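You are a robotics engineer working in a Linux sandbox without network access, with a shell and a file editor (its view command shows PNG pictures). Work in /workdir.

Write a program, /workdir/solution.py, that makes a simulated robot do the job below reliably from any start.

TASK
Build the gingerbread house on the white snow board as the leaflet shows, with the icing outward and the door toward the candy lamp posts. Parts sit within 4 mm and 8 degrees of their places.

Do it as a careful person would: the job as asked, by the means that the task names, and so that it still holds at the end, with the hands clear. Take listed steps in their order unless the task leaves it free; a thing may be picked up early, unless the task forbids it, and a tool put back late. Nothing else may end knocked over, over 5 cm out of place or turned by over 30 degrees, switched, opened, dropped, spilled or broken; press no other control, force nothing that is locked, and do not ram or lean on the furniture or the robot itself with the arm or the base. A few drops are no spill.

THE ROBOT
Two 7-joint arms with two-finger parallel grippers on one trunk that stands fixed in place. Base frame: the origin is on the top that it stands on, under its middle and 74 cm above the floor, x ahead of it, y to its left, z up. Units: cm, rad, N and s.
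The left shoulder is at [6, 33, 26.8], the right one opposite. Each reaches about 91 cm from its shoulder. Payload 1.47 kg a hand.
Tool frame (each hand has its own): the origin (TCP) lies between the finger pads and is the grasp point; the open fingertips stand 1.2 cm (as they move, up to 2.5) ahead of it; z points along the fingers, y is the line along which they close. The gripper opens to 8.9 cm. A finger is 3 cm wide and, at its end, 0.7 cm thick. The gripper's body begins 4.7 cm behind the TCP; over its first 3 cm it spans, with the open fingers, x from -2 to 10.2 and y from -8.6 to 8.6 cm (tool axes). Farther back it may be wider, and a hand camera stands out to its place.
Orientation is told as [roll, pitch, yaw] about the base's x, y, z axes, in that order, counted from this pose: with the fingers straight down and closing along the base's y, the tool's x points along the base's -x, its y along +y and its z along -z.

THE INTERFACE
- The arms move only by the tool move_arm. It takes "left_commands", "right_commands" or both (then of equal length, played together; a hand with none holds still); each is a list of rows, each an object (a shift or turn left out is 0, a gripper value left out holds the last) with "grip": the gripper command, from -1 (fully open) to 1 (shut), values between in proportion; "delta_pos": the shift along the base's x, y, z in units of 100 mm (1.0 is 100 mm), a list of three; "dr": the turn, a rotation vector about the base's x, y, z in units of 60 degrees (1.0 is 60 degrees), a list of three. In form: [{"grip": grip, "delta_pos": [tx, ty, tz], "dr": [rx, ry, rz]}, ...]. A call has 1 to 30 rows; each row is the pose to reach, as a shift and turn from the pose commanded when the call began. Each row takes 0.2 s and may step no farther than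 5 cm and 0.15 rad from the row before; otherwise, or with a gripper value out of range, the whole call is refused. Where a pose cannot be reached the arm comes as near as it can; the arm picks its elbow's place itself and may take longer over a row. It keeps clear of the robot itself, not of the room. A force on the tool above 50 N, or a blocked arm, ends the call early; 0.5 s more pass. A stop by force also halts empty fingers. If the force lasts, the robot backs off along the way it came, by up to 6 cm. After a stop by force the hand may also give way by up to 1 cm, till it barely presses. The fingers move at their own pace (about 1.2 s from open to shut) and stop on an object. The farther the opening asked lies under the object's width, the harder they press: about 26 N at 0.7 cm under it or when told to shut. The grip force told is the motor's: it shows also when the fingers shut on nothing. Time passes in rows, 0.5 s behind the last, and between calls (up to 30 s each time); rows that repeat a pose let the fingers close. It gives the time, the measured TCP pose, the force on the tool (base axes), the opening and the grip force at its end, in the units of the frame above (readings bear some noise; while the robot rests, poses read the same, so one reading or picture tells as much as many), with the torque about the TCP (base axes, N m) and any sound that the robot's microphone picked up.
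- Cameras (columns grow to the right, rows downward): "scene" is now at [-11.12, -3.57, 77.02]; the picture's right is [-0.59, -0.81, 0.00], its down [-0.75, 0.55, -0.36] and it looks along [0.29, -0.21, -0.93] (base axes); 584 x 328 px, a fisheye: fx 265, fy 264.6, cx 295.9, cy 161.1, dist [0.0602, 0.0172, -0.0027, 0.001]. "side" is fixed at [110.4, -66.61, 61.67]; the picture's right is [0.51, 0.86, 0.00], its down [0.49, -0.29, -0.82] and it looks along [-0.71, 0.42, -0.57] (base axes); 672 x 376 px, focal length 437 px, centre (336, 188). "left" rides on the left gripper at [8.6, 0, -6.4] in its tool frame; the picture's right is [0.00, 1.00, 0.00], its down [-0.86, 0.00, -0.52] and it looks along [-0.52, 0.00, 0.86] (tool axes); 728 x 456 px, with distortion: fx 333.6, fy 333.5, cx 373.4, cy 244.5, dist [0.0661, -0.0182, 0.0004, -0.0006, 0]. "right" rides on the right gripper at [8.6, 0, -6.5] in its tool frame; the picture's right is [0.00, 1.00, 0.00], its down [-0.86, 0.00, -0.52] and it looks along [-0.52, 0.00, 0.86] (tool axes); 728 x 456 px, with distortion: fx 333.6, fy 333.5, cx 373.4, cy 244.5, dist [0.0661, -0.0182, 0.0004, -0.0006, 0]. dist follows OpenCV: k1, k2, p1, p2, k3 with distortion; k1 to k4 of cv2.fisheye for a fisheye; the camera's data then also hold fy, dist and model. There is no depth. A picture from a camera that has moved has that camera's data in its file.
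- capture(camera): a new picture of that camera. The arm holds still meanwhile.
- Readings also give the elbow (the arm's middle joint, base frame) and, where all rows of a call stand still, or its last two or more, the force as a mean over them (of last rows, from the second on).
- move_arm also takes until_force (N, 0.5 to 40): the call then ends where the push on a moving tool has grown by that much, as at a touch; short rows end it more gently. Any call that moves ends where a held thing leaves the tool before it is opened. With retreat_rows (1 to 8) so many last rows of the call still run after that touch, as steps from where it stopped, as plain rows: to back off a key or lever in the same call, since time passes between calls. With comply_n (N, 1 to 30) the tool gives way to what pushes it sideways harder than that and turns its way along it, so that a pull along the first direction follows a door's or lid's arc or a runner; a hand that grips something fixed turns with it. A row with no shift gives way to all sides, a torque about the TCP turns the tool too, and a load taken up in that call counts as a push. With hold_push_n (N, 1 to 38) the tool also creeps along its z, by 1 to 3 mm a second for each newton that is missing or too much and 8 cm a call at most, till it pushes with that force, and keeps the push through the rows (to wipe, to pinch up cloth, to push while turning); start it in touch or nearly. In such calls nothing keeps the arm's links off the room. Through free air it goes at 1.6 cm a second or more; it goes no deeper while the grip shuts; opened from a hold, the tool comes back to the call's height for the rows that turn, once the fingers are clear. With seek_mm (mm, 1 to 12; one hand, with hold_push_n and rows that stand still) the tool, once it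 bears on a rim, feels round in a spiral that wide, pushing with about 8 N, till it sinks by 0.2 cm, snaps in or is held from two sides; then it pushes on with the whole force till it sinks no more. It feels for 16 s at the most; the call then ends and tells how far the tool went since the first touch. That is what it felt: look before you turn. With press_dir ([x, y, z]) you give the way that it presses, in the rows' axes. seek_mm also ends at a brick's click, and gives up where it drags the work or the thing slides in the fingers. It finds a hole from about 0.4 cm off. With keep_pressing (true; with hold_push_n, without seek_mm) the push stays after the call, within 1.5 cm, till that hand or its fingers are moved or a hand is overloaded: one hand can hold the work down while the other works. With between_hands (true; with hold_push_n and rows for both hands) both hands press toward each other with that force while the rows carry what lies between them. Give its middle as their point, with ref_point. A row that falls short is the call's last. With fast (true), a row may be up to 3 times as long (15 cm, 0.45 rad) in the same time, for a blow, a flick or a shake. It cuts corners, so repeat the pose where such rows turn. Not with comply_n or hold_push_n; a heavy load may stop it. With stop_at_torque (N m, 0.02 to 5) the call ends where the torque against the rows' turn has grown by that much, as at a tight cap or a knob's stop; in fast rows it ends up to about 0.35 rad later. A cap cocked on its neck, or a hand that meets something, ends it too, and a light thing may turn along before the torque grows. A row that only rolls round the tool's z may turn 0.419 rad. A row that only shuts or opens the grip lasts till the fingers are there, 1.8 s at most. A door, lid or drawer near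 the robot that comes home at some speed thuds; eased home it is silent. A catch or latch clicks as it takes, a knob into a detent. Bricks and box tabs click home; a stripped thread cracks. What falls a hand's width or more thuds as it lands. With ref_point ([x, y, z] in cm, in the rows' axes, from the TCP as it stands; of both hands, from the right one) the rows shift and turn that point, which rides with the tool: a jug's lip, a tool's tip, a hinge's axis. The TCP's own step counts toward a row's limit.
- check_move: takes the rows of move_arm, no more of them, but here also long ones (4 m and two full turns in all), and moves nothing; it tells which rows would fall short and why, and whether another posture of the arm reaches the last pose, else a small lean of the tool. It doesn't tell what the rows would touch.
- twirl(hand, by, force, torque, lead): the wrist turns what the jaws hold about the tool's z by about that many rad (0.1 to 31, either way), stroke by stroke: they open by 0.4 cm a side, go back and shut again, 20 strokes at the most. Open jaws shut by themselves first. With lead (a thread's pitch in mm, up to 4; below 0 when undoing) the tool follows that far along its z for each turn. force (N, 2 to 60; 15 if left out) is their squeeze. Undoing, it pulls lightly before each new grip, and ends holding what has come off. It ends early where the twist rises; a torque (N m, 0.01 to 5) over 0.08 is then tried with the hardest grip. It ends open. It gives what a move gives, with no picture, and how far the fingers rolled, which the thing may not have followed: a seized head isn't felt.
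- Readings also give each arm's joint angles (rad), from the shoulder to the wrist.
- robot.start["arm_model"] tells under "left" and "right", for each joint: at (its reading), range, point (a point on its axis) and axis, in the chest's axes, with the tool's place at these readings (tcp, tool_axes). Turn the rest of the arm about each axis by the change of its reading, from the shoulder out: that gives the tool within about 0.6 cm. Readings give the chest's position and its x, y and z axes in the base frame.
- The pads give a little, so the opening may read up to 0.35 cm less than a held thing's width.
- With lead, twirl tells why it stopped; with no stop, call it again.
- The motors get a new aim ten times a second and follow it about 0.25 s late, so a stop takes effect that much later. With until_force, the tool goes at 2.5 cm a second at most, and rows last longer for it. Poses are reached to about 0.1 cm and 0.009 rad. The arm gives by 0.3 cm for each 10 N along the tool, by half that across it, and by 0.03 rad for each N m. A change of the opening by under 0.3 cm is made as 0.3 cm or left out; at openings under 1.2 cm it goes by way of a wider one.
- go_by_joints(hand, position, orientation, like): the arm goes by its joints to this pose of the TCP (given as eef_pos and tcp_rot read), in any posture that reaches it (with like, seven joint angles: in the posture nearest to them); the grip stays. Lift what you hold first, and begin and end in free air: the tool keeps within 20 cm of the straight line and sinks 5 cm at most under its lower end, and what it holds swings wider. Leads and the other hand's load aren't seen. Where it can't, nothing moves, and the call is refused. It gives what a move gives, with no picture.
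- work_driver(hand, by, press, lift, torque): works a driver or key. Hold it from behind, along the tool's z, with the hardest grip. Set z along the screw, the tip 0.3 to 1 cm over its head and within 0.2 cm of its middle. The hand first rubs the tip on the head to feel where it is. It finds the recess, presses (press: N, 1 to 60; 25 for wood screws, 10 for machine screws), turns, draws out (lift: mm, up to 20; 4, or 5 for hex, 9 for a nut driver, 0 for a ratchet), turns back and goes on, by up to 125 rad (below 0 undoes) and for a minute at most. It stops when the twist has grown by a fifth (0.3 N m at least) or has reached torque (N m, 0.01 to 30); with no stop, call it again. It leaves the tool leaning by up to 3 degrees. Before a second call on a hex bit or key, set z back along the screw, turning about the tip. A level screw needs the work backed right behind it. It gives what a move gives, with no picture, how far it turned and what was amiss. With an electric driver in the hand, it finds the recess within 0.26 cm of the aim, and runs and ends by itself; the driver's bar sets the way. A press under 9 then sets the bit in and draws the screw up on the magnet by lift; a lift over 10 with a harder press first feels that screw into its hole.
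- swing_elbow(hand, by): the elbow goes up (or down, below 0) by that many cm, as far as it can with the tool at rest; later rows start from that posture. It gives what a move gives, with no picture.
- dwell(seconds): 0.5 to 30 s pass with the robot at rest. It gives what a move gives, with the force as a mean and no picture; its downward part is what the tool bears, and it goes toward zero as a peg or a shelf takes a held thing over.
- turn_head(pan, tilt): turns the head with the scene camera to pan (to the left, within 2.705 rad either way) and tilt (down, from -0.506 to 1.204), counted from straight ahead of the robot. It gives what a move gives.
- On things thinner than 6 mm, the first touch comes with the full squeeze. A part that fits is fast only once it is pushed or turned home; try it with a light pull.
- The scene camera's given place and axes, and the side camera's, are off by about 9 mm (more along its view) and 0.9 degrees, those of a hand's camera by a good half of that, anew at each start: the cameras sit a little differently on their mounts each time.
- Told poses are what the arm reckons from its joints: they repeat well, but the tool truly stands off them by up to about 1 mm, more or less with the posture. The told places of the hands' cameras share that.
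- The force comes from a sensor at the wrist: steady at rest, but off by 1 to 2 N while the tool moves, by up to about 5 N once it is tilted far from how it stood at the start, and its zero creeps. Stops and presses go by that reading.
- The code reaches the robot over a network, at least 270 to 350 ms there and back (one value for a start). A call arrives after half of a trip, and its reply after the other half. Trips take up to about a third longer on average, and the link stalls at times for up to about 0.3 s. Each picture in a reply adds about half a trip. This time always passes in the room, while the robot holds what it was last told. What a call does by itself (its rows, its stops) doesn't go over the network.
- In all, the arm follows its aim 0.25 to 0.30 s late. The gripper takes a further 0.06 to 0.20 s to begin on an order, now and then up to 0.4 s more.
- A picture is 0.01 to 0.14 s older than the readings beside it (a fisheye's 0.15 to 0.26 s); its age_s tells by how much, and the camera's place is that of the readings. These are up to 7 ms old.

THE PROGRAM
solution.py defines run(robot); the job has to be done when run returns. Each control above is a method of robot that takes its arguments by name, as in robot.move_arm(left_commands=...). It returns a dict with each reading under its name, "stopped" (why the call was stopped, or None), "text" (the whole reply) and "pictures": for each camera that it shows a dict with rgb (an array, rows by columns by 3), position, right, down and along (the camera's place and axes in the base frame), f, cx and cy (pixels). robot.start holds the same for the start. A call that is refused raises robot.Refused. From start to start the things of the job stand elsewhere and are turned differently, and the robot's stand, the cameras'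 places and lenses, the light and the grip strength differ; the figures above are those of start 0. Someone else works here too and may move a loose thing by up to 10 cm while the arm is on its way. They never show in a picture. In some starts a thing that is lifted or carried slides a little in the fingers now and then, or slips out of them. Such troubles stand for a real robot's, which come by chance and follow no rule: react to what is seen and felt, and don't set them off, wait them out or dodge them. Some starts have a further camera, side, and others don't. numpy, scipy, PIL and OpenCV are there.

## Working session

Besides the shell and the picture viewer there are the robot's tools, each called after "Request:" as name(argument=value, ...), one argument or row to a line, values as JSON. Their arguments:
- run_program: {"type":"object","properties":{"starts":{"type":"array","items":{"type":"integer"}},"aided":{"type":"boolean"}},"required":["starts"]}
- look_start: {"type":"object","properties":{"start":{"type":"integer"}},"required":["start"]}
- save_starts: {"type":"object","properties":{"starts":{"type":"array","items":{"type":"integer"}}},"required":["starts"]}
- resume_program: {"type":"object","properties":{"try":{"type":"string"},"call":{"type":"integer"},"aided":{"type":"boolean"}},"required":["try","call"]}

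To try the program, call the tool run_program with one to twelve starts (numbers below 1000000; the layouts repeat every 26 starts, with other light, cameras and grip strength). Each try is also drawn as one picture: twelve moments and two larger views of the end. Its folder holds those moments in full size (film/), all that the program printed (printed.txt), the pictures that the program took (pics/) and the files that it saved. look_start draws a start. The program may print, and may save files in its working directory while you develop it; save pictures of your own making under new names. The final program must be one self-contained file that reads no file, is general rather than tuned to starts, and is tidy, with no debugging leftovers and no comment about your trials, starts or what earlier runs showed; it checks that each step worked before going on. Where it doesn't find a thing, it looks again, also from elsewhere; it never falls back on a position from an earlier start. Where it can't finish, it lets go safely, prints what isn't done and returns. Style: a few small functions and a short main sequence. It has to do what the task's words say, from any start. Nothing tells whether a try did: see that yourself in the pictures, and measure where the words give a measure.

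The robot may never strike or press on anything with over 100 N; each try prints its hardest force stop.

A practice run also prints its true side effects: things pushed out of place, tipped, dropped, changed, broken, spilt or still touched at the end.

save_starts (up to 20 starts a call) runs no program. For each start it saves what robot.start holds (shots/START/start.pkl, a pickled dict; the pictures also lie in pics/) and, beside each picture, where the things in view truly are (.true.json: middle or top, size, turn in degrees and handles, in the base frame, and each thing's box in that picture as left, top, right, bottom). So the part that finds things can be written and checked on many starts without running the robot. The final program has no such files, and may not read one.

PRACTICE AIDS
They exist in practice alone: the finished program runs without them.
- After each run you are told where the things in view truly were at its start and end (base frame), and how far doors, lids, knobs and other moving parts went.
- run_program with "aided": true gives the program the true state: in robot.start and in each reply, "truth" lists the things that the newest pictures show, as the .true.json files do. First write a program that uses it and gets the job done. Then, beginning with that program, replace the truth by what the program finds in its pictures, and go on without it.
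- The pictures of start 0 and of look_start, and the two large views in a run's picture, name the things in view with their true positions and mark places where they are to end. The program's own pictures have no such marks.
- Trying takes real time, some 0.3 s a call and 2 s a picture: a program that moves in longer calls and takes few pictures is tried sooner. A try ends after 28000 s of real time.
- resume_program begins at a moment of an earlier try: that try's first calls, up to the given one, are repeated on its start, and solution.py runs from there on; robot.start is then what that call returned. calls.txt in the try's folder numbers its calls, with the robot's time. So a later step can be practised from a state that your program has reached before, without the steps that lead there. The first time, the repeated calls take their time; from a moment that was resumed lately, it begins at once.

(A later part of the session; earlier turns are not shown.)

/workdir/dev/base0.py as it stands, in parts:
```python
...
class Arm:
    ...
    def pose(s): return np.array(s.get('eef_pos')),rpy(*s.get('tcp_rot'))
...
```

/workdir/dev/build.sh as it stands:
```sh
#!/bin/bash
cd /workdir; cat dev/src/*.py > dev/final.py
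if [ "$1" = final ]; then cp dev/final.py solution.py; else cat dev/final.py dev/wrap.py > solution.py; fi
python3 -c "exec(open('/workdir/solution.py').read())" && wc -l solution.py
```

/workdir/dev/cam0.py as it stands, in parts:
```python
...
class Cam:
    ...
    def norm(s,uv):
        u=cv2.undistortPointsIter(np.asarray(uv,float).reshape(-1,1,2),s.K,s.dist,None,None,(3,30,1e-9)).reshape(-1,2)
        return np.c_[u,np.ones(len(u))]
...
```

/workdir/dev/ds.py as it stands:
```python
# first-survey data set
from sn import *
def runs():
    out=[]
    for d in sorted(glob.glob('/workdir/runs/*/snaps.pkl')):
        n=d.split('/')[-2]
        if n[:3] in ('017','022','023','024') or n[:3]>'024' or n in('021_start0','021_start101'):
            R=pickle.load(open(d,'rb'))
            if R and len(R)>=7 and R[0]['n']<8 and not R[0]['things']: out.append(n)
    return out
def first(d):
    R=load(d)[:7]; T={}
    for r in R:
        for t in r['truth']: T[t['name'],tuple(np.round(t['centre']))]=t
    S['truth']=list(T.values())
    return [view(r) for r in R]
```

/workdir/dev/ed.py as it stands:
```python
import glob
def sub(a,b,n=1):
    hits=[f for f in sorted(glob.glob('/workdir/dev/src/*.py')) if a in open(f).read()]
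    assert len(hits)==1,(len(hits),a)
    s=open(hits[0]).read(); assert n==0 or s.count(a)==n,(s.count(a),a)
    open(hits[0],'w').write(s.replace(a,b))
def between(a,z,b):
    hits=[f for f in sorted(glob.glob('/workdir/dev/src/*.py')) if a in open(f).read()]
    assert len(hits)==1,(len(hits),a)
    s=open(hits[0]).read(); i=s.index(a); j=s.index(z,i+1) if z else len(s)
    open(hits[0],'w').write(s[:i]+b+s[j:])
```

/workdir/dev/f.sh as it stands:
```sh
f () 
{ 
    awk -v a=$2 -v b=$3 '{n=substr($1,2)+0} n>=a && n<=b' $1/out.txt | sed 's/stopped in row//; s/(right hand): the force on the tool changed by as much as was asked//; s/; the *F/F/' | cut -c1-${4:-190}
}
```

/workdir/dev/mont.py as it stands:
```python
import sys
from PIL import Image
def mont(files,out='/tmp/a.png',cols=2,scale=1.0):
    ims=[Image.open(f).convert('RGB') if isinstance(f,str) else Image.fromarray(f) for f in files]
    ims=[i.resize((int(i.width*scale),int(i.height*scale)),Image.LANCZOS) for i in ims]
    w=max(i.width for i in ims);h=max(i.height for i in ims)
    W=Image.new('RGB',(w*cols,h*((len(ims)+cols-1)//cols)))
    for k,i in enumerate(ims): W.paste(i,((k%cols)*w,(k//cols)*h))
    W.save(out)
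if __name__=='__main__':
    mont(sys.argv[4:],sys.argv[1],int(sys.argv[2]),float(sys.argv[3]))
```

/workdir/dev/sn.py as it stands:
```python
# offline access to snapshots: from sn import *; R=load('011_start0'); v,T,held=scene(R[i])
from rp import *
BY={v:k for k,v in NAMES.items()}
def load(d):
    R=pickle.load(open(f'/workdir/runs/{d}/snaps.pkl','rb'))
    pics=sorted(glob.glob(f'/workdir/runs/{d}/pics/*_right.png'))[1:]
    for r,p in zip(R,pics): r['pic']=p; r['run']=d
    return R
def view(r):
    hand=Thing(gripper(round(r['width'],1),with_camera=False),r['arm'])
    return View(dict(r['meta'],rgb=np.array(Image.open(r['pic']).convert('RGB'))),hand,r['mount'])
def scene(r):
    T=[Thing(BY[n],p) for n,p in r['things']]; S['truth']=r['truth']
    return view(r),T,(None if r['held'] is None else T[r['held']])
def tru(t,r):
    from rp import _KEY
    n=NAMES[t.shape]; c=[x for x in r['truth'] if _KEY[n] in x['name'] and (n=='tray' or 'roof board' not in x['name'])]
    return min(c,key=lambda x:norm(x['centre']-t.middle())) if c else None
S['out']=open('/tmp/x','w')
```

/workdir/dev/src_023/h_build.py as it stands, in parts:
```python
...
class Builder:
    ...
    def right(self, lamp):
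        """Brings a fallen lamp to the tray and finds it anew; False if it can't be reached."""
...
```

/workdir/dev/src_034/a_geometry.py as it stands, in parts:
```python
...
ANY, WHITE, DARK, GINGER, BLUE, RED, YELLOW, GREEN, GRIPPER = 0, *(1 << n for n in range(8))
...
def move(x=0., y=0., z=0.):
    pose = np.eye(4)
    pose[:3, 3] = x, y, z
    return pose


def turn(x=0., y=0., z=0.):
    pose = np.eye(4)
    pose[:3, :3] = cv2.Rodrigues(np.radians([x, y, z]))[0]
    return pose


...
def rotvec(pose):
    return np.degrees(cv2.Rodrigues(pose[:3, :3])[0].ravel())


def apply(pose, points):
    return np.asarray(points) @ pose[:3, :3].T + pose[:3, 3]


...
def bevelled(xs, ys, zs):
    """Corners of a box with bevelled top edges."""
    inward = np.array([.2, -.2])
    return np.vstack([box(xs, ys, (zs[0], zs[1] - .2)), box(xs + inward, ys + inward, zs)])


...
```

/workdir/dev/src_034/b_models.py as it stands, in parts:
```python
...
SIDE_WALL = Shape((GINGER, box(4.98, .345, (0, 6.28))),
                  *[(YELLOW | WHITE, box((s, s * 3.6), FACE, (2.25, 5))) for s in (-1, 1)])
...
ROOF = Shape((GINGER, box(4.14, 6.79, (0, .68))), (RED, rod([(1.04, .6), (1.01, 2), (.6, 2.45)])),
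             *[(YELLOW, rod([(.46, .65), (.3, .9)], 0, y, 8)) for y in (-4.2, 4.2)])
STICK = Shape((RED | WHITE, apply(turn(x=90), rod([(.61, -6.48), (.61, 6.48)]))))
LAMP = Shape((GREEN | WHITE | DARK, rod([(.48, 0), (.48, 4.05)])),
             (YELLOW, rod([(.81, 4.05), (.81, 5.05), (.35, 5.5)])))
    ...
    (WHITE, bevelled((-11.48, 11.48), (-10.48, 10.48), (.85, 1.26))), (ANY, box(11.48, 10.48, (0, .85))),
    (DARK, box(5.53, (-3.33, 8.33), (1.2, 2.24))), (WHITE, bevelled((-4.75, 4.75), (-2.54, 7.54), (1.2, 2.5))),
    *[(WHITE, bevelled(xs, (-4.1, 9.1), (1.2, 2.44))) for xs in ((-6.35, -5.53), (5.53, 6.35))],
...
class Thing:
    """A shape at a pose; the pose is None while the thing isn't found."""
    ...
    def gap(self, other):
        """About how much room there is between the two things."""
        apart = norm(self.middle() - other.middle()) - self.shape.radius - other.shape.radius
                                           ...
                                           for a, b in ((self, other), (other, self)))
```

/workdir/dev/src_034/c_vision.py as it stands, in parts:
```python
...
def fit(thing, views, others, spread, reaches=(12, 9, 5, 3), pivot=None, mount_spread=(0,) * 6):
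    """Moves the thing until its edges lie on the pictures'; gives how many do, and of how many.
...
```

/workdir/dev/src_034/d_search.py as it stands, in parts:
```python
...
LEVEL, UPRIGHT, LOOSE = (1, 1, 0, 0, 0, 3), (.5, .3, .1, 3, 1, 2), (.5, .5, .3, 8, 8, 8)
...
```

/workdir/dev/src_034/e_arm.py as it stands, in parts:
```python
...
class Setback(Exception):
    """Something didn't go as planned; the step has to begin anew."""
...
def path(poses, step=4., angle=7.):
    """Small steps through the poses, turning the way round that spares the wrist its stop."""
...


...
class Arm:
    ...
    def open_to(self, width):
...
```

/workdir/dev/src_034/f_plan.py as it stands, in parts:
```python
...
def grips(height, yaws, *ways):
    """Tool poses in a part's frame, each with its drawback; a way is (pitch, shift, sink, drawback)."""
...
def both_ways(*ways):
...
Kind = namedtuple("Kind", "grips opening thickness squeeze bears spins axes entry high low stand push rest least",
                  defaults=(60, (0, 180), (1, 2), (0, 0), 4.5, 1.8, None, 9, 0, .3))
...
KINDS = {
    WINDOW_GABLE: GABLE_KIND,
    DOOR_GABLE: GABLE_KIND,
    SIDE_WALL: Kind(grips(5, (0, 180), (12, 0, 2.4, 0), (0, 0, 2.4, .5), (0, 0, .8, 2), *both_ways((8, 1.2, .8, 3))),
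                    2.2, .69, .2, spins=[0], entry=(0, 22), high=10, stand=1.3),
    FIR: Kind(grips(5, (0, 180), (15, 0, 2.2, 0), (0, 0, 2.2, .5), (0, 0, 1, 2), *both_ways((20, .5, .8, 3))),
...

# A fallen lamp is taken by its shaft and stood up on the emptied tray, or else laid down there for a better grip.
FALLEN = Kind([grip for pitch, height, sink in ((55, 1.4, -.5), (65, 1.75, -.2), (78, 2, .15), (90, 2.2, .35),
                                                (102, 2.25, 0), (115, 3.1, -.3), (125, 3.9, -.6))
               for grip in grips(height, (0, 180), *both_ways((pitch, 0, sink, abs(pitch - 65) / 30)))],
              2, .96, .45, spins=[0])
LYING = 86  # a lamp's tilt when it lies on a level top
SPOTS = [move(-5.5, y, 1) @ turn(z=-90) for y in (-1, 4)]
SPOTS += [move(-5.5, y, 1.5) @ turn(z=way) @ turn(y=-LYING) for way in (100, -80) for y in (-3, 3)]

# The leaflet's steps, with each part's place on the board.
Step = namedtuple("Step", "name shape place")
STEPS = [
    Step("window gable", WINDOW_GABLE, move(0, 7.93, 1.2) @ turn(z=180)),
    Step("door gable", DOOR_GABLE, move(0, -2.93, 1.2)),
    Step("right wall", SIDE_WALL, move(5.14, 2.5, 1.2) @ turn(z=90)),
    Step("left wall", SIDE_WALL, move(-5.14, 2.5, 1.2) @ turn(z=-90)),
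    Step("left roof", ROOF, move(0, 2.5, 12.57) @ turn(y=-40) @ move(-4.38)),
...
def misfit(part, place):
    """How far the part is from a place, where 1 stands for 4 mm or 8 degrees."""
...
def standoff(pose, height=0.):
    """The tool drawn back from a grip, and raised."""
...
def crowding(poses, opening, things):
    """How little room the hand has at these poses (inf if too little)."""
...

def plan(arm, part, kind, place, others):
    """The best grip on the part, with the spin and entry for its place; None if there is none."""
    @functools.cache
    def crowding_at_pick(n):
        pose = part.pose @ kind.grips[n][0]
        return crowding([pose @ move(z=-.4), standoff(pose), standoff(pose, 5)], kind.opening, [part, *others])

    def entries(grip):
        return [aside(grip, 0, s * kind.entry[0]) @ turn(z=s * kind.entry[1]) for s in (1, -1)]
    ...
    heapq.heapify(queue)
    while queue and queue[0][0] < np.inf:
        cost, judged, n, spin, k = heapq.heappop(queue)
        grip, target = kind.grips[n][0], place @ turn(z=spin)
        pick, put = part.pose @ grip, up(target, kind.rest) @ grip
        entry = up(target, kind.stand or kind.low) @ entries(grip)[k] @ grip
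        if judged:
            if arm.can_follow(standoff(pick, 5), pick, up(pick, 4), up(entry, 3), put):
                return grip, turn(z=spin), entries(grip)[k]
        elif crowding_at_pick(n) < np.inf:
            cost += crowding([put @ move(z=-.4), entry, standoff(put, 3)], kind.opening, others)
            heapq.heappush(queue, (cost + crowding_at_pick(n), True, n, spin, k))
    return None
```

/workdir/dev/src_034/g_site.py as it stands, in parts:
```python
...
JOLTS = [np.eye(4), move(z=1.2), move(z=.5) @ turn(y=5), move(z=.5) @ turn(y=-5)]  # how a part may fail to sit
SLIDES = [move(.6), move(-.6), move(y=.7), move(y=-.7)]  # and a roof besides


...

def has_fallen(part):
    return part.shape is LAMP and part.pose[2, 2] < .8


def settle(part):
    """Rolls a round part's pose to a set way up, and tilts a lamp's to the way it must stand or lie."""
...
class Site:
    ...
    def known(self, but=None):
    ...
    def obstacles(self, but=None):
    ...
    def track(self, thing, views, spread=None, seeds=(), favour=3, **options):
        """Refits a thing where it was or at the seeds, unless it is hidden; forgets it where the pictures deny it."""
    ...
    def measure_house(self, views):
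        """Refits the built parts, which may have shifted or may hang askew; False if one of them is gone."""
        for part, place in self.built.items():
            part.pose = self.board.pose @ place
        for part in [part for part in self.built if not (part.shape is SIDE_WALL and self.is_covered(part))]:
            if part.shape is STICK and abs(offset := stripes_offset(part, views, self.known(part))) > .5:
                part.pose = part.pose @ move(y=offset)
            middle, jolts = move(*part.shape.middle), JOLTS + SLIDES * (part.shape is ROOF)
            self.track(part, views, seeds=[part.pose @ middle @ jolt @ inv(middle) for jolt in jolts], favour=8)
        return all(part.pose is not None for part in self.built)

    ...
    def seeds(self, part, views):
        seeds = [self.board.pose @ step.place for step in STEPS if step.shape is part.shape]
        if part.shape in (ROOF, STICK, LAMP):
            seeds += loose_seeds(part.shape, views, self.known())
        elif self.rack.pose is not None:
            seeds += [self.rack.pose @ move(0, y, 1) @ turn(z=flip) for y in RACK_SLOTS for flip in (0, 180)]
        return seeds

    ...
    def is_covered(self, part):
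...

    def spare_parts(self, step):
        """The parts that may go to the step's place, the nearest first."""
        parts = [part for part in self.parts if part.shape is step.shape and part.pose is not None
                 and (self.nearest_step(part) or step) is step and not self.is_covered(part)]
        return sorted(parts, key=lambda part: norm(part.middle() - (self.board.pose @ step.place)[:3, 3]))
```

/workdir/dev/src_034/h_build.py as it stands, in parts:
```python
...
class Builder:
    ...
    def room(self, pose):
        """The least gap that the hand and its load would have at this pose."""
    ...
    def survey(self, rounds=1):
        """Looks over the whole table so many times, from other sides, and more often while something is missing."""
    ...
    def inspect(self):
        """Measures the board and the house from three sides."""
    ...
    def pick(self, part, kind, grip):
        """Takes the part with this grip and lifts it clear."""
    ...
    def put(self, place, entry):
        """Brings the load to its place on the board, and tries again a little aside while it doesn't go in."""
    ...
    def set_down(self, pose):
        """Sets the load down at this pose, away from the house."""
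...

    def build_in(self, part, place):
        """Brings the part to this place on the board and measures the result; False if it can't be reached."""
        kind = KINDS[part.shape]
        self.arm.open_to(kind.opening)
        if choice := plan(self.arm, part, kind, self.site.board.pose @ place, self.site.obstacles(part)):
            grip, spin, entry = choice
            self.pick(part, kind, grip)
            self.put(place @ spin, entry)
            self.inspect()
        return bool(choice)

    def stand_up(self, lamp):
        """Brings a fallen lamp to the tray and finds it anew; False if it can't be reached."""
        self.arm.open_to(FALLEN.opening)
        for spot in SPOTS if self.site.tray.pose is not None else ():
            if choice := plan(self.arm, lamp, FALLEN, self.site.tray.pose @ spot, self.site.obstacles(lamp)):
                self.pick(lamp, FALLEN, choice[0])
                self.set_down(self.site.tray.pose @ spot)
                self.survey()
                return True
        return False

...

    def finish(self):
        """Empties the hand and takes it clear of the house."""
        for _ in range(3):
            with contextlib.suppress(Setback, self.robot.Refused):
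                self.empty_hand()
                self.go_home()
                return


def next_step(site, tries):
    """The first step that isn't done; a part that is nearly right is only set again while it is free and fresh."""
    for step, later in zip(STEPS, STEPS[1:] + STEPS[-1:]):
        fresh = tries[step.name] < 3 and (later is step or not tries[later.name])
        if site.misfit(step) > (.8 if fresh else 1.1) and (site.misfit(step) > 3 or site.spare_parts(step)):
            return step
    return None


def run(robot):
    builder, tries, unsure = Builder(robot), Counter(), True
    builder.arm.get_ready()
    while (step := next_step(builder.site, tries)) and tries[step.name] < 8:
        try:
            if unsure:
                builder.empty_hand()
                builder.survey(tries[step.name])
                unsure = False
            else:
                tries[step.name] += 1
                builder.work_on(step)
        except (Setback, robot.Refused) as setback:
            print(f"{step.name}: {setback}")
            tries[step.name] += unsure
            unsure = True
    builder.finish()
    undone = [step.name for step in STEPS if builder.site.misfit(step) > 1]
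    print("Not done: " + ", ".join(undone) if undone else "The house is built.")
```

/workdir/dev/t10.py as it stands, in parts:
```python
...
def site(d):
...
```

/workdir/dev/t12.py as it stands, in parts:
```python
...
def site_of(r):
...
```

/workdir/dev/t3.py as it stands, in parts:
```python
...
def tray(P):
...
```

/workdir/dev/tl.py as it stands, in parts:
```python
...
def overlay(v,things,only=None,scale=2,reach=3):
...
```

```bash
cd /workdir/dev; python3 - <<'EOF'
from ed import *
sub('''SLIDES = [move(.6), move(-.6), move(y=.7), move(y=-.7)]  # and a roof besides
''','''SLIDES = [move(.6), move(-.6), move(y=.7), move(y=-.7)]  # a roof may also slide
LEANS = [turn(x=10), turn(x=-10)]  # and a knocked wall may lean in its groove
''')
sub('''def has_fallen(part):''','''def ways_to_sit(shape, pose):
    """The pose, and those near it that a part takes when it doesn't sit right."""
    middle, others = move(*shape.middle), {ROOF: SLIDES, STICK: [], LAMP: []}.get(shape, LEANS)
    return [pose @ middle @ jolt @ inv(middle) for jolt in JOLTS] + [pose @ other for other in others]


def has_fallen(part):''')
sub('''            middle, jolts = move(*part.shape.middle), JOLTS + SLIDES * (part.shape is ROOF)
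            self.track(part, views, seeds=[part.pose @ middle @ jolt @ inv(middle) for jolt in jolts], favour=8)
''','''            self.track(part, views, seeds=ways_to_sit(part.shape, part.pose), favour=8)
''')
EOF
(python3 t12.py 0 '03[34]' > /tmp/o0 & python3 t12.py 1 '03[34]' > /tmp/o1; wait); cat /tmp/o0 /tmp/o1
```

```text
033_start540 285 stick misfit 0.63 err 0.33 true 0.18
033_start540 349 stick misfit 0.62 err 0.34 true 0.16
034_start554 207 window misfit 2.01 err 0.04 true 0.82
034_start554 234 window misfit 1.96 err 0.05 true 0.81
034_start554 266 window misfit 2.06 err 0.05 true 0.82
034_start554 311 window misfit 2.13 err 0.06 true 0.83
034_start554 339 window misfit 2.00 err 0.04 true 0.82
window 120 [0.22 0.53 2.13 0.1  0.17 0.2 ]
door 108 [0.15 0.31 0.35 0.08 0.17 0.26]
side 84 [0.12 0.41 0.55 0.11 0.22 0.25]
roof 133 [0.18 0.43 0.66 0.08 0.15 0.19]
stick 49 [0.22 0.6  0.63 0.1  0.31 0.34]
lamp 60 [0.24 0.39 0.51 0.11 0.19 0.2 ]
fir 12 [0.13 0.17 0.17 0.06 0.19 0.22]
034_start561 301 window misfit 2.79 err 0.10 true 1.15
034_start561 301 side misfit 1.58 err 1.27 true 0.83
window 105 [0.19 0.34 2.79 0.11 0.16 0.17]
door 94 [0.16 0.29 0.32 0.07 0.11 0.14]
side 71 [0.17 0.36 1.58 0.12 0.23 1.27]
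roof 110 [0.16 0.4  0.5  0.09 0.15 0.16]
stick 40 [0.25 0.42 0.44 0.09 0.17 0.2 ]
lamp 50 [0.24 0.42 0.54 0.1  0.16 0.19]
fir 10 [0.11 0.17 0.18 0.05 0.09 0.09]
```

```bash
cd /workdir/dev; (python3 t12.py 0 '0[23][02369]' > /tmp/o0 & python3 t12.py 1 '0[23][02369]' > /tmp/o1; wait); cat /tmp/o0 /tmp/o1; cd ../runs; source ../dev/f.sh; f 034_start561 200 330 | grep -v "track\|best" | cut -c1-170 | head -60
```

```text
Still running in the background as job /tmp/bash_jobs.1000/7f9869f06ac4 (pid 10600).
```

```bash
cat /tmp/bash_jobs.1000/7f9869f06ac4/stdout | cut -c1-170
```

```text
020_start1 138 LOST ['fir']
026_start301 176 side misfit 1.36 err 0.68 true 0.15
026_start436 257 stick misfit 2.29 err 0.03 true 0.90
026_start436 311 stick misfit 2.15 err 0.06 true 0.90
026_start436 339 stick misfit 4.39 err 0.08 true 1.71
026_start436 366 stick misfit 6.57 err 0.06 true 2.61
026_start436 394 stick misfit 5.94 err 1.02 true 3.40
026_start436 421 stick misfit 8.00 err 0.99 true 4.19
029_start523 227 roof misfit 0.70 err 0.02 true 0.27
029_start525 205 roof misfit 0.72 err 0.05 true 0.25
033_start540 285 stick misfit 0.63 err 0.33 true 0.18
033_start540 349 stick misfit 0.62 err 0.34 true 0.16
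window 329 [0.18 0.32 0.41 0.09 0.18 0.21]
door 296 [0.15 0.34 0.52 0.08 0.17 0.24]
side 214 [0.12 0.38 1.36 0.12 0.22 0.68]
roof 361 [0.17 0.37 0.72 0.08 0.16 0.21]
stick 131 [0.2  0.63 8.   0.1  0.23 1.02]
lamp 147 [0.23 0.42 0.56 0.11 0.21 0.28]
fir 29 [0.11 0.18 0.2  0.07 0.16 0.2 ]
023_start296 65 window misfit 0.12 err 28.19 true 28.18
023_start296 98 window misfit 0.15 err 11.02 true 10.97
023_start296 98 door misfit 0.08 err 10.89 true 10.88
023_start296 128 window misfit 0.12 err 10.99 true 10.95
023_start296 128 door misfit 0.10 err 10.91 true 10.89
023_start296 160 window misfit 0.11 err 10.99 true 10.95
023_start296 160 door misfit 0.09 err 10.90 true 10.89
023_start296 188 window misfit 0.15 err 10.99 true 10.94
023_start296 188 door misfit 0.11 err 10.93 true 10.90
023_start296 218 window misfit 0.09 err 10.92 true 10.94
023_start296 218 door misfit 0.18 err 10.96 true 10.89
023_start296 245 window misfit 0.13 err 10.98 true 10.95
023_start296 245 door misfit 0.21 err 10.95 true 10.88
023_start296 310 window misfit 0.14 err 10.97 true 10.93
023_start296 310 door misfit 0.14 err 10.95 true 10.89
023_start296 342 window misfit 0.13 err 10.97 true 10.93
023_start296 342 door misfit 0.12 err 10.93 true 10.89
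023_start296 368 window misfit 0.20 err 11.00 true 10.94
023_start296 368 door misfit 0.15 err 10.95 true 10.89
023_start301 176 side misfit 1.26 err 0.60 true 0.11
030_start532 406 fir misfit 1.79 err 6190.40 true 6190.47
030_start532 542 roof misfit 1.96 err 0.13 true 0.89
window 313 [ 0.18  0.35  0.48  0.1   0.23 28.19]
door 281 [ 0.14  0.27  0.4   0.08  0.19 10.96]
side 221 [0.12 0.38 1.26 0.12 0.21 0.6 ]
roof 338 [0.15 0.37 1.96 0.09 0.16 0.23]
stick 121 [0.21 0.44 0.66 0.1  0.2  0.27]
lamp 146 [0.25 0.45 0.55 0.12 0.21 0.32]
fir 28 [   0.11    0.21    1.79    0.06    0.18 6190.4 ]
[221 521s] PLAN window drawback [0] tcp (-0.6 0.0 8.2) z (0.34 0.00 -0.94) pick lean/twist (-5 14) 163 put (-6 19) 171 cpu 45
[224 530s] stop:  10 F [1.2, 0.3, 1.4]
[225 531s] stop:  1 F [1.3, -0.2, 1.3]
[225 531s]   feel left 0.43 z 13.39
[226 534s] PRINT window gable: the fingers met something
[277 670s] PLAN side drawback [2] tcp (0.0 -0.0 6.7) z (-0.00 0.00 -1.00) pick lean/twist (-1 -11) 265 put (-0 -0) 266 cpu 74
[284 688s]   grip 0.2 0.59 26.3
[287 694s]   load at(53.4 -13.4 14.4) tilt 0 ERR(-0.0 -0.4 0.4) ttilt 5 grip (-0.04 -0.02 6.67) (-0.00 0.00 -1.00) w 0.56 27.0
[288 700s] stop:  20 F [0.3, 0.3, 0.8]
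[289 701s] stop:  2 F [0.0, 0.1, 1.0]
[289 701s]   feel left 0.68 z 10.34
[290 703s] stop:  5 F [-0.2, 0.6, 1.7]
[290 703s]   feel left 1.55 z 10.32
[291 704s]   gauged grip (-0.04 -0.02 7.82)
[293 706s]   load at(53.3 -13.4 6.1) tilt 0 ERR(0.1 -0.4 -0.7) ttilt 5 grip (-0.04 -0.02 7.82) (-0.00 0.00 -1.00) w 0.56 27.1
[295 710s] stop:  7 F [0.0, -0.1, 0.2]
[296 714s]   feel left 0.27 z 9.03
[296 714s] LOWER True (-0.08 0.04 0.01)
[306 737s] INSPECT [1.92, 0.18, 0.54, 0.26]
[308 739s] PLAN window drawback [1] tcp (-0.6 0.0 8.5) z (0.17 0.00 -0.98) pick lean/twist (-5 9) 166 put (-3 9) 170 cpu 76
[310 744s] PRINT window gable: a part has moved
```

```bash
cd /workdir/dev; cat > t21.py <<'EOF'
from t12 import *
ims=[]
for d,n in ('026_start301',176),('023_start301',176),('034_start561',301):
    R=load(d); i=[k for k,r in enumerate(R) if r['n']==n][0]; s=site_of(R[i]); V=[view(r) for r in R[i:i+3]]; S['truth']=R[i+2]['truth']
    s.track(s.board,V)
    for p,pl in s.built.items(): p.pose=s.board.pose@pl
    for p,pl in s.built.items():
        if p.shape is not SIDE_WALL or s.is_covered(p): continue
        for k,p.pose in enumerate(ways_to_sit(p.shape,s.board.pose@pl)):
            r=fit(p,V,s.known(p),UPRIGHT)
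            q=inv(s.board.pose@pl)@p.pose
            print(d,k,r,round(r[0]-.55*r[1]-8*np.log1p(k)),err(p),q[:3,3],rotvec(q))
        p.pose=s.board.pose@pl
    if d!='023_start301': ims+=[cv2.resize(overlay(v,s.known(),[p for p in s.built if p.shape is SIDE_WALL]),None,fx=.45,fy=.45,interpolation=cv2.INTER_AREA) for v in V]
mont(ims,'/tmp/a.png',3)
EOF
python3 t21.py
```

```text
026_start301 0 (75, 179) -23 at(53.2 -13.4 4.3) tilt 1 ERR(0.1 0.0 -0.1) ttilt 0 [ 0.03 -0.03 -0.01] [-0.91 -0.15 -0.12]
026_start301 1 (50, 193) -62 at(53.3 -13.1 5.5) tilt 1 ERR(0.2 0.3 1.1) ttilt 0 [ 0.21 -0.06  1.19] [ 1.01  0.01 -0.24]
026_start301 2 (48, 187) -64 at(53.3 -13.5 4.8) tilt 5 ERR(0.2 -0.1 0.4) ttilt 0 [-0.42 -0.1   0.49] [-0.65  5.21  0.94]
026_start301 3 (55, 176) -53 at(53.2 -13.1 4.8) tilt 5 ERR(0.1 0.3 0.4) ttilt 0 [ 0.56 -0.04  0.49] [-0.18 -4.75 -0.74]
026_start301 4 (85, 161) -16 at(53.7 -13.0 4.3) tilt 10 ERR(0.6 0.4 -0.1) ttilt 0 [ 0.2   0.01 -0.  ] [ 9.56 -0.03  0.04]
026_start301 5 (16, 187) -101 at(52.8 -13.5 4.3) tilt 9 ERR(-0.3 -0.1 -0.1) ttilt 0 [-0.02 -0.   -0.02] [-9.02  0.16  0.22]
023_start301 0 (80, 188) -23 at(53.3 -13.4 4.4) tilt 0 ERR(0.1 -0.0 -0.0) ttilt 0 [-0.07 -0.02  0.02] [-0.48 -0.11 -0.14]
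023_start301 1 (51, 192) -60 at(53.4 -13.1 5.5) tilt 1 ERR(0.2 0.3 1.1) ttilt 0 [ 0.17 -0.1   1.19] [0.9  0.24 0.  ]
023_start301 2 (53, 201) -66 at(53.4 -13.4 4.8) tilt 5 ERR(0.2 -0.0 0.4) ttilt 0 [-0.43 -0.11  0.49] [-0.55  5.06  1.01]
023_start301 3 (56, 181) -55 at(53.3 -13.2 4.8) tilt 5 ERR(0.1 0.2 0.4) ttilt 0 [ 0.43 -0.02  0.48] [ 0.26 -5.23 -1.02]
023_start301 4 (59, 136) -29 at(53.7 -13.1 4.3) tilt 10 ERR(0.5 0.3 -0.1) ttilt 0 [0.07 0.03 0.01] [ 9.73 -0.03 -0.06]
023_start301 5 (25, 187) -92 at(53.0 -13.5 4.3) tilt 8 ERR(-0.2 -0.1 -0.1) ttilt 0 [-0.05 -0.11  0.01] [-7.84  0.01 -0.5 ]
034_start561 0 (31, 151) -52 at(53.1 -13.3 4.4) tilt 1 ERR(0.1 0.0 -0.7) ttilt 8 [0.13 0.17 0.02] [-0.39 -0.41 -0.24]
034_start561 1 (47, 200) -69 at(53.0 -13.5 5.5) tilt 1 ERR(-0.0 -0.2 0.4) ttilt 8 [-0.02  0.31  1.21] [-1.47 -0.06  0.13]
034_start561 2 (33, 168) -68 at(53.0 -13.1 4.8) tilt 5 ERR(0.0 0.2 -0.3) ttilt 8 [0.01 0.2  0.48] [-0.45  5.16 -0.23]
034_start561 3 (28, 177) -80 at(53.1 -13.2 4.9) tilt 5 ERR(0.1 0.1 -0.2) ttilt 8 [0.44 0.16 0.56] [ 0.2  -5.    0.14]
034_start561 4 (23, 88) -38 at(54.0 -13.2 4.3) tilt 12 ERR(1.0 0.1 -0.8) ttilt 8 [-0.05  0.03  0.  ] [12.28 -0.15  0.13]
034_start561 5 (50, 182) -64 at(53.0 -13.6 4.3) tilt 10 ERR(0.0 -0.3 -0.8) ttilt 8 [-0.14 -0.15  0.02] [-9.78 -0.1   1.17]
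034_start561 0 (92, 140) 15 at(43.6 -16.6 4.3) tilt 0 ERR(-0.1 -0.1 -0.1) ttilt 0 [ 0.04  0.05 -0.01] [-0.16 -0.08 -0.03]
034_start561 1 (52, 189) -57 at(43.5 -16.6 5.5) tilt 2 ERR(-0.2 -0.1 1.1) ttilt 0 [-0.02  0.11  1.19] [ 2.32 -0.05  0.2 ]
034_start561 2 (36, 141) -50 at(43.5 -16.6 4.8) tilt 5 ERR(-0.2 -0.1 0.4) ttilt 0 [-0.32 -0.02  0.48] [-0.55  5.03  0.55]
034_start561 3 (51, 142) -38 at(43.6 -16.7 4.8) tilt 5 ERR(-0.1 -0.2 0.4) ttilt 0 [0.38 0.05 0.45] [ 0.35 -4.94 -0.8 ]
034_start561 4 (28, 111) -46 at(43.1 -16.7 4.3) tilt 10 ERR(-0.6 -0.2 -0.1) ttilt 0 [-0.06  0.17  0.04] [10.46 -0.13 -0.03]
034_start561 5 (19, 143) -74 at(43.8 -16.6 4.3) tilt 10 ERR(0.1 -0.1 -0.1) ttilt 0 [ 0.04 -0.29  0.03] [-9.9   0.03  0.78]
```

View /tmp/a.png

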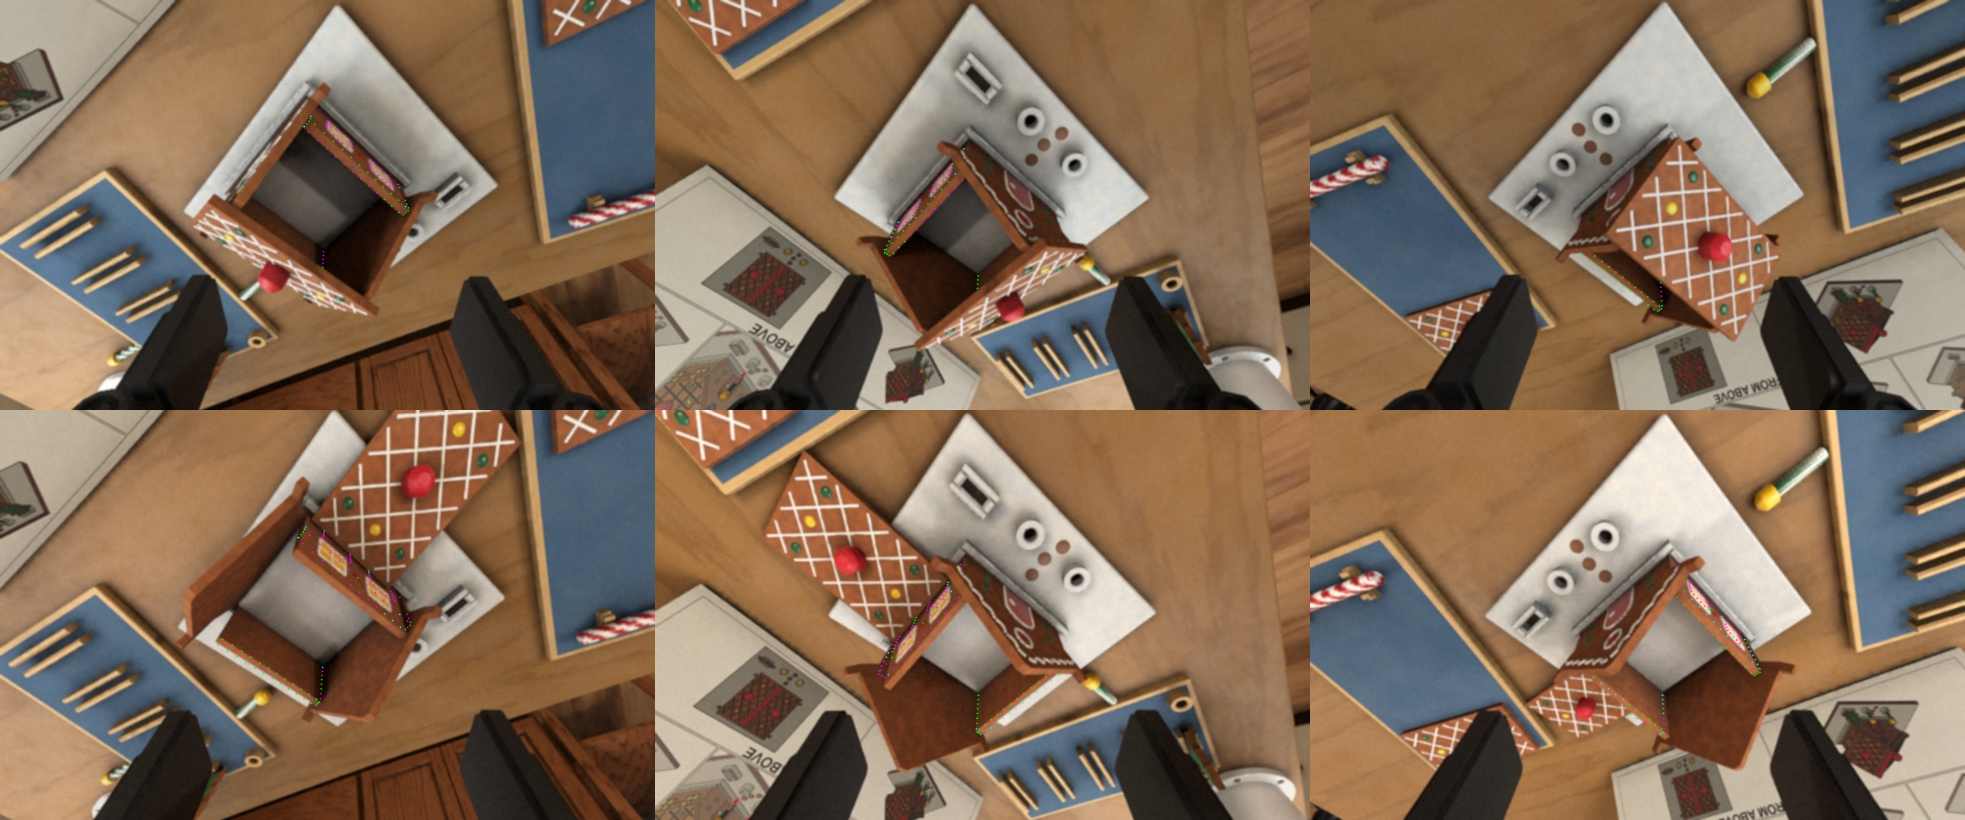

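```bash
cd /workdir/dev; python3 - <<'EOF'
from ed import *
sub('''(WHITE, bevelled((-4.75, 4.75), (-2.54, 7.54), (1.2, 2.5))),''','''(ANY, bevelled((-4.75, 4.75), (-2.54, 7.54), (1.2, 2.5))),''')
EOF
python3 t21.py; cat t7.py
```

```text
026_start301 0 (92, 180) -7 at(53.2 -13.4 4.3) tilt 1 ERR(0.1 0.0 -0.1) ttilt 0 [ 0.03 -0.03 -0.02] [-0.84 -0.21 -0.19]
026_start301 1 (58, 193) -54 at(53.3 -13.1 5.5) tilt 1 ERR(0.2 0.3 1.1) ttilt 0 [ 0.21 -0.14  1.18] [ 0.51 -0.11  0.03]
026_start301 2 (59, 185) -52 at(53.3 -13.3 4.8) tilt 5 ERR(0.2 0.1 0.4) ttilt 0 [-0.3  -0.18  0.47] [-1.36  5.17  1.07]
026_start301 3 (64, 175) -43 at(53.2 -13.1 4.8) tilt 5 ERR(0.1 0.3 0.4) ttilt 0 [ 0.56 -0.03  0.49] [ 0.1  -4.72 -0.65]
026_start301 4 (60, 135) -27 at(53.7 -13.0 4.3) tilt 10 ERR(0.6 0.4 -0.1) ttilt 0 [ 0.18  0.03 -0.  ] [9.78 0.03 0.06]
026_start301 5 (25, 189) -93 at(53.0 -13.5 4.3) tilt 9 ERR(-0.1 -0.1 -0.1) ttilt 0 [-0.08 -0.24  0.03] [-8.79 -0.04  0.06]
023_start301 0 (95, 190) -10 at(53.3 -13.4 4.3) tilt 1 ERR(0.1 0.0 -0.1) ttilt 0 [-0.05 -0.04  0.  ] [-0.5  -0.19 -0.14]
023_start301 1 (67, 194) -45 at(53.4 -13.1 5.5) tilt 1 ERR(0.2 0.3 1.1) ttilt 0 [ 0.15 -0.13  1.18] [0.71 0.3  0.22]
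023_start301 2 (73, 199) -45 at(53.4 -13.4 4.8) tilt 5 ERR(0.2 -0.0 0.4) ttilt 0 [-0.39 -0.11  0.48] [-0.45  4.97  1.1 ]
023_start301 3 (69, 181) -42 at(53.3 -13.2 4.8) tilt 5 ERR(0.1 0.2 0.4) ttilt 0 [ 0.39 -0.05  0.46] [ 0.1  -5.12 -0.85]
023_start301 4 (56, 129) -28 at(53.7 -13.1 4.3) tilt 10 ERR(0.5 0.3 -0.1) ttilt 0 [0.08 0.05 0.  ] [ 9.81  0.   -0.22]
023_start301 5 (16, 183) -99 at(53.0 -13.5 4.3) tilt 9 ERR(-0.2 -0.1 -0.1) ttilt 0 [-0.07 -0.21  0.02] [-9.39  0.02 -0.41]
034_start561 0 (32, 156) -54 at(53.1 -13.3 4.3) tilt 0 ERR(0.1 0.0 -0.8) ttilt 8 [ 0.17  0.2  -0.  ] [ 0.02 -0.26 -0.84]
034_start561 1 (47, 200) -69 at(53.0 -13.5 5.6) tilt 2 ERR(-0.0 -0.2 0.5) ttilt 8 [-0.01  0.3   1.21] [-1.55  0.08  0.07]
034_start561 2 (32, 173) -72 at(53.0 -13.2 4.8) tilt 5 ERR(0.0 0.1 -0.3) ttilt 8 [-0.07  0.21  0.48] [-0.81  5.05 -0.45]
034_start561 3 (20, 174) -87 at(53.2 -13.2 4.9) tilt 5 ERR(0.2 0.1 -0.2) ttilt 8 [ 0.45 -0.02  0.54] [-1.14 -5.04  0.79]
034_start561 4 (23, 79) -33 at(53.9 -13.2 4.3) tilt 11 ERR(0.9 0.1 -0.8) ttilt 8 [-0.07  0.05  0.02] [10.63 -0.01  0.64]
034_start561 5 (51, 182) -63 at(53.0 -13.6 4.3) tilt 10 ERR(0.0 -0.3 -0.8) ttilt 8 [-0.15 -0.14  0.02] [-9.79 -0.12  1.24]
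034_start561 0 (93, 141) 15 at(43.6 -16.6 4.3) tilt 0 ERR(-0.1 -0.1 -0.1) ttilt 0 [ 0.04  0.05 -0.02] [-0.09 -0.07 -0.05]
034_start561 1 (58, 188) -51 at(43.5 -16.6 5.5) tilt 2 ERR(-0.2 -0.1 1.1) ttilt 0 [-0.01  0.12  1.19] [ 2.39 -0.02  0.26]
034_start561 2 (40, 142) -47 at(43.6 -16.6 4.8) tilt 5 ERR(-0.1 -0.1 0.4) ttilt 0 [-0.31  0.02  0.47] [-0.41  5.06  0.3 ]
034_start561 3 (50, 142) -39 at(43.6 -16.7 4.8) tilt 5 ERR(-0.1 -0.2 0.4) ttilt 0 [0.37 0.05 0.44] [ 0.28 -4.89 -0.71]
034_start561 4 (28, 111) -46 at(43.1 -16.7 4.3) tilt 10 ERR(-0.6 -0.2 -0.1) ttilt 0 [-0.06  0.17  0.04] [10.44 -0.13 -0.03]
034_start561 5 (20, 143) -73 at(43.8 -16.6 4.3) tilt 10 ERR(0.1 -0.1 -0.1) ttilt 0 [ 0.04 -0.3   0.04] [-9.81 -0.04  0.56]
from ds import *
import time
os.makedirs('/tmp/sites',exist_ok=True)
for d in runs()[int(sys.argv[1])::2]:
    V=first(d); s=Site(); t0=time.time(); s.find_board(V); s.search(V); out=[]
    for t in (s.board,s.rack,s.tray,*s.parts):
        if t.pose is None: out.append(NAMES[t.shape]+':None'); continue
        h,e=fit(Thing(t.shape,t.pose),V,s.known(t),s.spread(t),(3,))
        c=tru(t,dict(truth=S['truth'])); dd=norm((t.middle()-c['centre'])[:2]) if c else 0
        x=''
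        if t.shape in (SIDE_WALL,DOOR_GABLE,WINDOW_GABLE):
            O=s.known(t); alt=[Thing(t.shape,t.pose@turn(z=180))]+[Thing(sh,t.pose) for sh in (DOOR_GABLE,WINDOW_GABLE) if t.shape is not SIDE_WALL and sh is not t.shape]
            x=f"[{icing_votes(t,V,O)}/{'/'.join(str(icing_votes(a,V,O)) for a in alt)}]"+(' FLIP' if t.pose[0,0]<0 else '')
        out.append(f'{NAMES[t.shape][:2]} {100*h//e}'+x+(f' !{dd:.1f}' if dd>.25 else ''))
    pickle.dump((s.mount,[t.pose for t in (s.board,s.rack,s.tray,*s.parts)],S['truth'],[np.array(f.shape.edges[:,0]) for f in s.fixtures[1:]]),open(f'/tmp/sites/{d}.pkl','wb'))
    sys.stdout.write(f"{d[9:]} "+' '.join(out)+f' {time.time()-t0:.0f}s\n')
```

```bash
cd /workdir/dev; python3 - <<'EOF'
from ed import *
between('''# A fallen lamp is taken by its shaft''','''# The leaflet's steps''','''# A fallen lamp is taken by its shaft and stood up on the emptied tray, or else laid down there for a better grip.
FALLEN = Kind([grip for pitch, height, sink in ((55, 1.4, -.5), (65, 1.75, -.2), (78, 2, .15), (90, 2.2, .35),
                                                (102, 2.25, 0), (115, 3.1, -.3), (125, 3.9, -.6))
               for grip in grips(height, (0, 180), *both_ways((pitch, 0, sink, abs(pitch - 65) / 30)))],
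              2, .96, .45, spins=[0])
LYING = 86  # a lamp's tilt when it lies on a level top
TRAY_SPOTS = {
    LAMP: [*[move(-5.5, y, 1) @ turn(z=-90) for y in (-1, 4)],
           *[move(-5.5, y, 1.5) @ turn(z=way) @ turn(y=-LYING) for way in (100, -80) for y in (-3, 3)]],
    ROOF: [move(0, y, 1) @ turn(z=90) for y in (8.5, -2, 3)],
    STICK: [move(0, -11.2, 2.3) @ turn(z=90)],
}

''')
sub('''            cost += crowding([put @ move(z=-.4), entry, standoff(put, 3)], kind.opening, others)
''','''            cost += crowding([put @ move(z=-.4), entry, standoff(put, 3)], kind.opening, others)
            cost += 100 * sum(max(0, -.1 - Thing(part.shape, entry @ inv(grip)).gap(other)) for other in others)
''')
sub('''        seeds = [self.board.pose @ step.place for step in STEPS if step.shape is part.shape]
''','''        seeds = [pose for step in STEPS if step.shape is part.shape
                 for pose in ways_to_sit(part.shape, self.board.pose @ step.place)]
''')
sub('''    def spare_parts(self, step):''','''    def in_the_way(self, step):
        """What lies on or against the house although it comes after the step, as far as it can be lifted off."""
        later = {other.shape for other in STEPS[STEPS.index(step):] if other.shape in (ROOF, STICK)} - {step.shape}
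        return [part for part in self.known() if part.shape in later and not self.is_covered(part)
                and norm(apply(inv(self.board.pose), part.middle())[:2] - (0, 2.5)) < 14]

    def free_spots(self, part):
        """Poses on the tray at which the part has room."""
        spots = [] if self.tray.pose is None else [self.tray.pose @ spot for spot in TRAY_SPOTS[part.shape]]
        return [spot for spot in spots
                if all(Thing(part.shape, spot).gap(other) > .3 for other in self.known(part) if other in self.parts)]

    def spare_parts(self, step):''')
between('''    def stand_up(self, lamp):''','''    def finish(self):''','''    def take_to_tray(self, part, kind):
        """Brings the part to a free spot on the tray and finds it anew; False if it can't be reached."""
        self.arm.open_to(kind.opening)
        for spot in self.site.free_spots(part):
            if choice := plan(self.arm, part, kind, spot, self.site.obstacles(part)):
                grip, spin, _ = choice
                self.pick(part, kind, grip)
                self.set_down(spot @ spin)
                self.survey()
                return True
        return False

    def work_on(self, step):
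        if any(self.take_to_tray(part, KINDS[part.shape]) for part in self.site.in_the_way(step)):
            return
        if any(map(has_fallen, self.site.spare_parts(step))):
            self.survey()  # it may have rolled since it was seen
        for part in self.site.spare_parts(step):
            settle(part)
            if self.take_to_tray(part, FALLEN) if has_fallen(part) else self.build_in(part, step.place):
                return
        raise Setback("no part for it is within reach")

''')
between('''def next_step(site, tries):''','''def run(robot):''','''def next_step(site, tries):
    """The first step that isn't done; a part that is nearly right is set again only until the next one is begun."""
    for step, later in zip(STEPS, STEPS[1:] + STEPS[-1:]):
        fresh = tries[step.name] < 3 and (later is step or not tries[later.name])
        if site.misfit(step) > (.8 if fresh else 1):
            return step
    return None


''')
EOF
grep -n "settle" src/*.py; python3 - <<'EOF'
import sys; sys.path.insert(0,'/workdir/dev')
from rp import *
import builtins; print=builtins.print
for f in sorted(glob.glob('/tmp/sites/*.pkl'))[::4]:
    m,P,T,F=pickle.load(open(f,'rb'))
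    if any(p is None for p in P): continue
    b,r,t,*parts=P
    q=inv(t)@parts[7]
    print(f[-12:],q[:3,3],q[:3,1].round(1),[(inv(t)@p)[:3,3] for p in parts[5:7]],[round(norm((inv(b)@p)[:2,3]-(0,2.5))) for p in parts[5:8]])
EOF
```

```text
src/g_site.py:29:def settle(part):
src/h_build.py:222:            settle(part)
1_start0.pkl [ -0.06 -11.2    2.38] [-1.  0.  0.] [array([-0.02, -2.2 ,  1.04]), array([-0.01,  9.48,  0.97])] [25, 26, 27]
start262.pkl [ -0.04 -11.19   2.37] [-1.  0.  0.] [array([-0.01, -2.19,  1.03]), array([-0.02,  9.42,  1.02])] [25, 25, 28]
start267.pkl [ -0.05 -11.2    2.39] [-1.  0.  0.] [array([-0.04, -2.2 ,  1.08]), array([-0.03,  9.41,  1.05])] [22, 23, 25]
start281.pkl [ -0.03 -11.2    2.33] [-1.  0.  0.] [array([-0.01, -2.21,  1.  ]), array([ 8.2 , 13.31,  0.98])] [24, 37, 25]
start296.pkl [ -0.05 -11.21   2.33] [-1.  0.  0.] [array([-0.03, -2.21,  1.03]), array([-0.04,  9.49,  0.99])] [25, 27, 27]
start398.pkl [ -0.   -11.21   2.29] [ 1. -0. -0.] [array([ 0.  , -2.19,  1.01]), array([-0.  ,  9.44,  1.02])] [27, 27, 30]
start404.pkl [ -0.05 -11.2    2.38] [ 1. -0. -0.] [array([-0.01, -2.2 ,  0.99]), array([-0.  ,  9.4 ,  0.93])] [24, 25, 26]
start409.pkl [ -0.05 -11.2    2.4 ] [-1. -0.  0.] [array([-0.05, -2.2 ,  1.08]), array([-0.06,  9.41,  1.1 ])] [25, 28, 26]
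```

```bash
cd /workdir/dev; python3 - <<'EOF'
from ed import *
between('''    def build_in(self, part, place):''','''    def finish(self):''','''    def take(self, part, kind, place):
        """Picks the part with a grip that suits this place; gives the plan, or None if it can't be reached."""
        settle(part)
        self.arm.open_to(kind.opening)
        if choice := plan(self.arm, part, kind, place, self.site.obstacles(part)):
            self.pick(part, kind, choice.grip)
        return choice

    def build_in(self, part, place):
        """Brings the part to this place on the board and measures the result; False if it can't be reached."""
        if choice := self.take(part, KINDS[part.shape], self.site.board.pose @ place):
            self.put(place @ choice.spin, choice.entry)
            self.inspect()
        return bool(choice)

    def take_to_tray(self, part, kind):
        """Brings the part to a free spot on the tray and finds it anew; False if it can't be reached."""
        for spot in self.site.free_spots(part):
            if choice := self.take(part, kind, spot):
                self.set_down(spot @ choice.spin)
                self.survey()
                return True
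        return False

    def work_on(self, step):
        if any(self.take_to_tray(part, KINDS[part.shape]) for part in self.site.in_the_way(step)):
            return
        if any(map(has_fallen, self.site.spare_parts(step))):
            self.survey()  # it may have rolled since it was seen
        for part in self.site.spare_parts(step):
            if self.take_to_tray(part, FALLEN) if has_fallen(part) else self.build_in(part, step.place):
                return
        raise Setback("no part for it is within reach")

''')
sub('''def plan(arm, part, kind, place, others):''','''Plan = namedtuple("Plan", "grip spin entry")


def plan(arm, part, kind, place, others):''')
sub('''return grip, turn(z=spin), entries(grip)[k]''','''return Plan(grip, turn(z=spin), entries(grip)[k])''')
sub('''for y in (8.5, -2, 3)]''','''for y in (8.5, -2)]''')
EOF
./build.sh
```

```text
1243 solution.py
```

Request:
resume_program(
  try="034_start554",
  call=165,
  aided=true,
)

```text
start 554: the program ran to its end; ended at 1157 s after 312 calls; force stops 0; side effects: none; picture: runs/035_start554/film.png
truly, at the start (base frame, cm): white snow board middle [47.9, -19.1, 1.2], turned -13.0 degrees; gingerbread window gable middle [23.5, -6.8, 6.5], turned 0.0 degrees; gingerbread door gable middle [23.5, -12.4, 6.5], turned 0.0 degrees; gingerbread side wall middle [23.5, -18.0, 4.2], turned 0.0 degrees; gingerbread side wall middle [23.5, -23.6, 4.2], turned 0.0 degrees; gingerbread roof middle [75.0, -10.0, 2.3], turned 91.0 degrees; gingerbread roof middle [75.2, -21.6, 2.3], turned 91.0 degrees; peppermint ridge stick middle [75.4, -30.5, 2.3], turned 91.0 degrees; candy lamp post middle [17.6, -31.3, 3.8], turned -10.0 degrees; candy lamp post middle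 [29.5, -26.3, 3.8], turned -106.0 degrees; iced fir cookie middle [23.5, -29.2, 4.4], turned 0.0 degrees; gingerbread leaflet middle [47.6, 12.2, 13.3], turned 1.0 degrees; gingerbread rack middle [23.5, -18.0, 1.2], turned 0.0 degrees; roof board middle [75.2, -19.4, 1.1], turned 1.0 degrees
truly, at the end (base frame, cm): white snow board middle [47.8, -19.1, 1.2], turned -14.0 degrees; gingerbread window gable middle [49.7, -11.3, 6.7], turned 166.0 degrees; gingerbread door gable middle [47.1, -22.0, 6.7], turned -14.0 degrees; gingerbread side wall middle [53.3, -17.9, 4.4], turned 76.0 degrees; gingerbread side wall middle [43.3, -15.4, 4.4], turned -104.0 degrees; gingerbread roof middle [44.4, -15.6, 10.7], turned 166.0 degrees; gingerbread roof middle [52.4, -17.6, 10.7], turned 166.0 degrees; peppermint ridge stick middle [48.4, -16.6, 13.1], turned 166.0 degrees; candy lamp post middle [43.2, -26.0, 4.0], turned -121.0 degrees; candy lamp post middle [48.6, -27.3, 4.0], turned 121.0 degrees; iced fir cookie middle [53.9, -28.0, 4.6], turned -14.0 degrees; gingerbread rack middle [23.5, -18.0, 1.2], turned 0.0 degrees; gingerbread leaflet middle [47.6, 12.2, 13.3], turned 1.0 degrees; roof board middle [75.2, -19.4, 1.1], turned 1.0 degrees
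The house is built.
```

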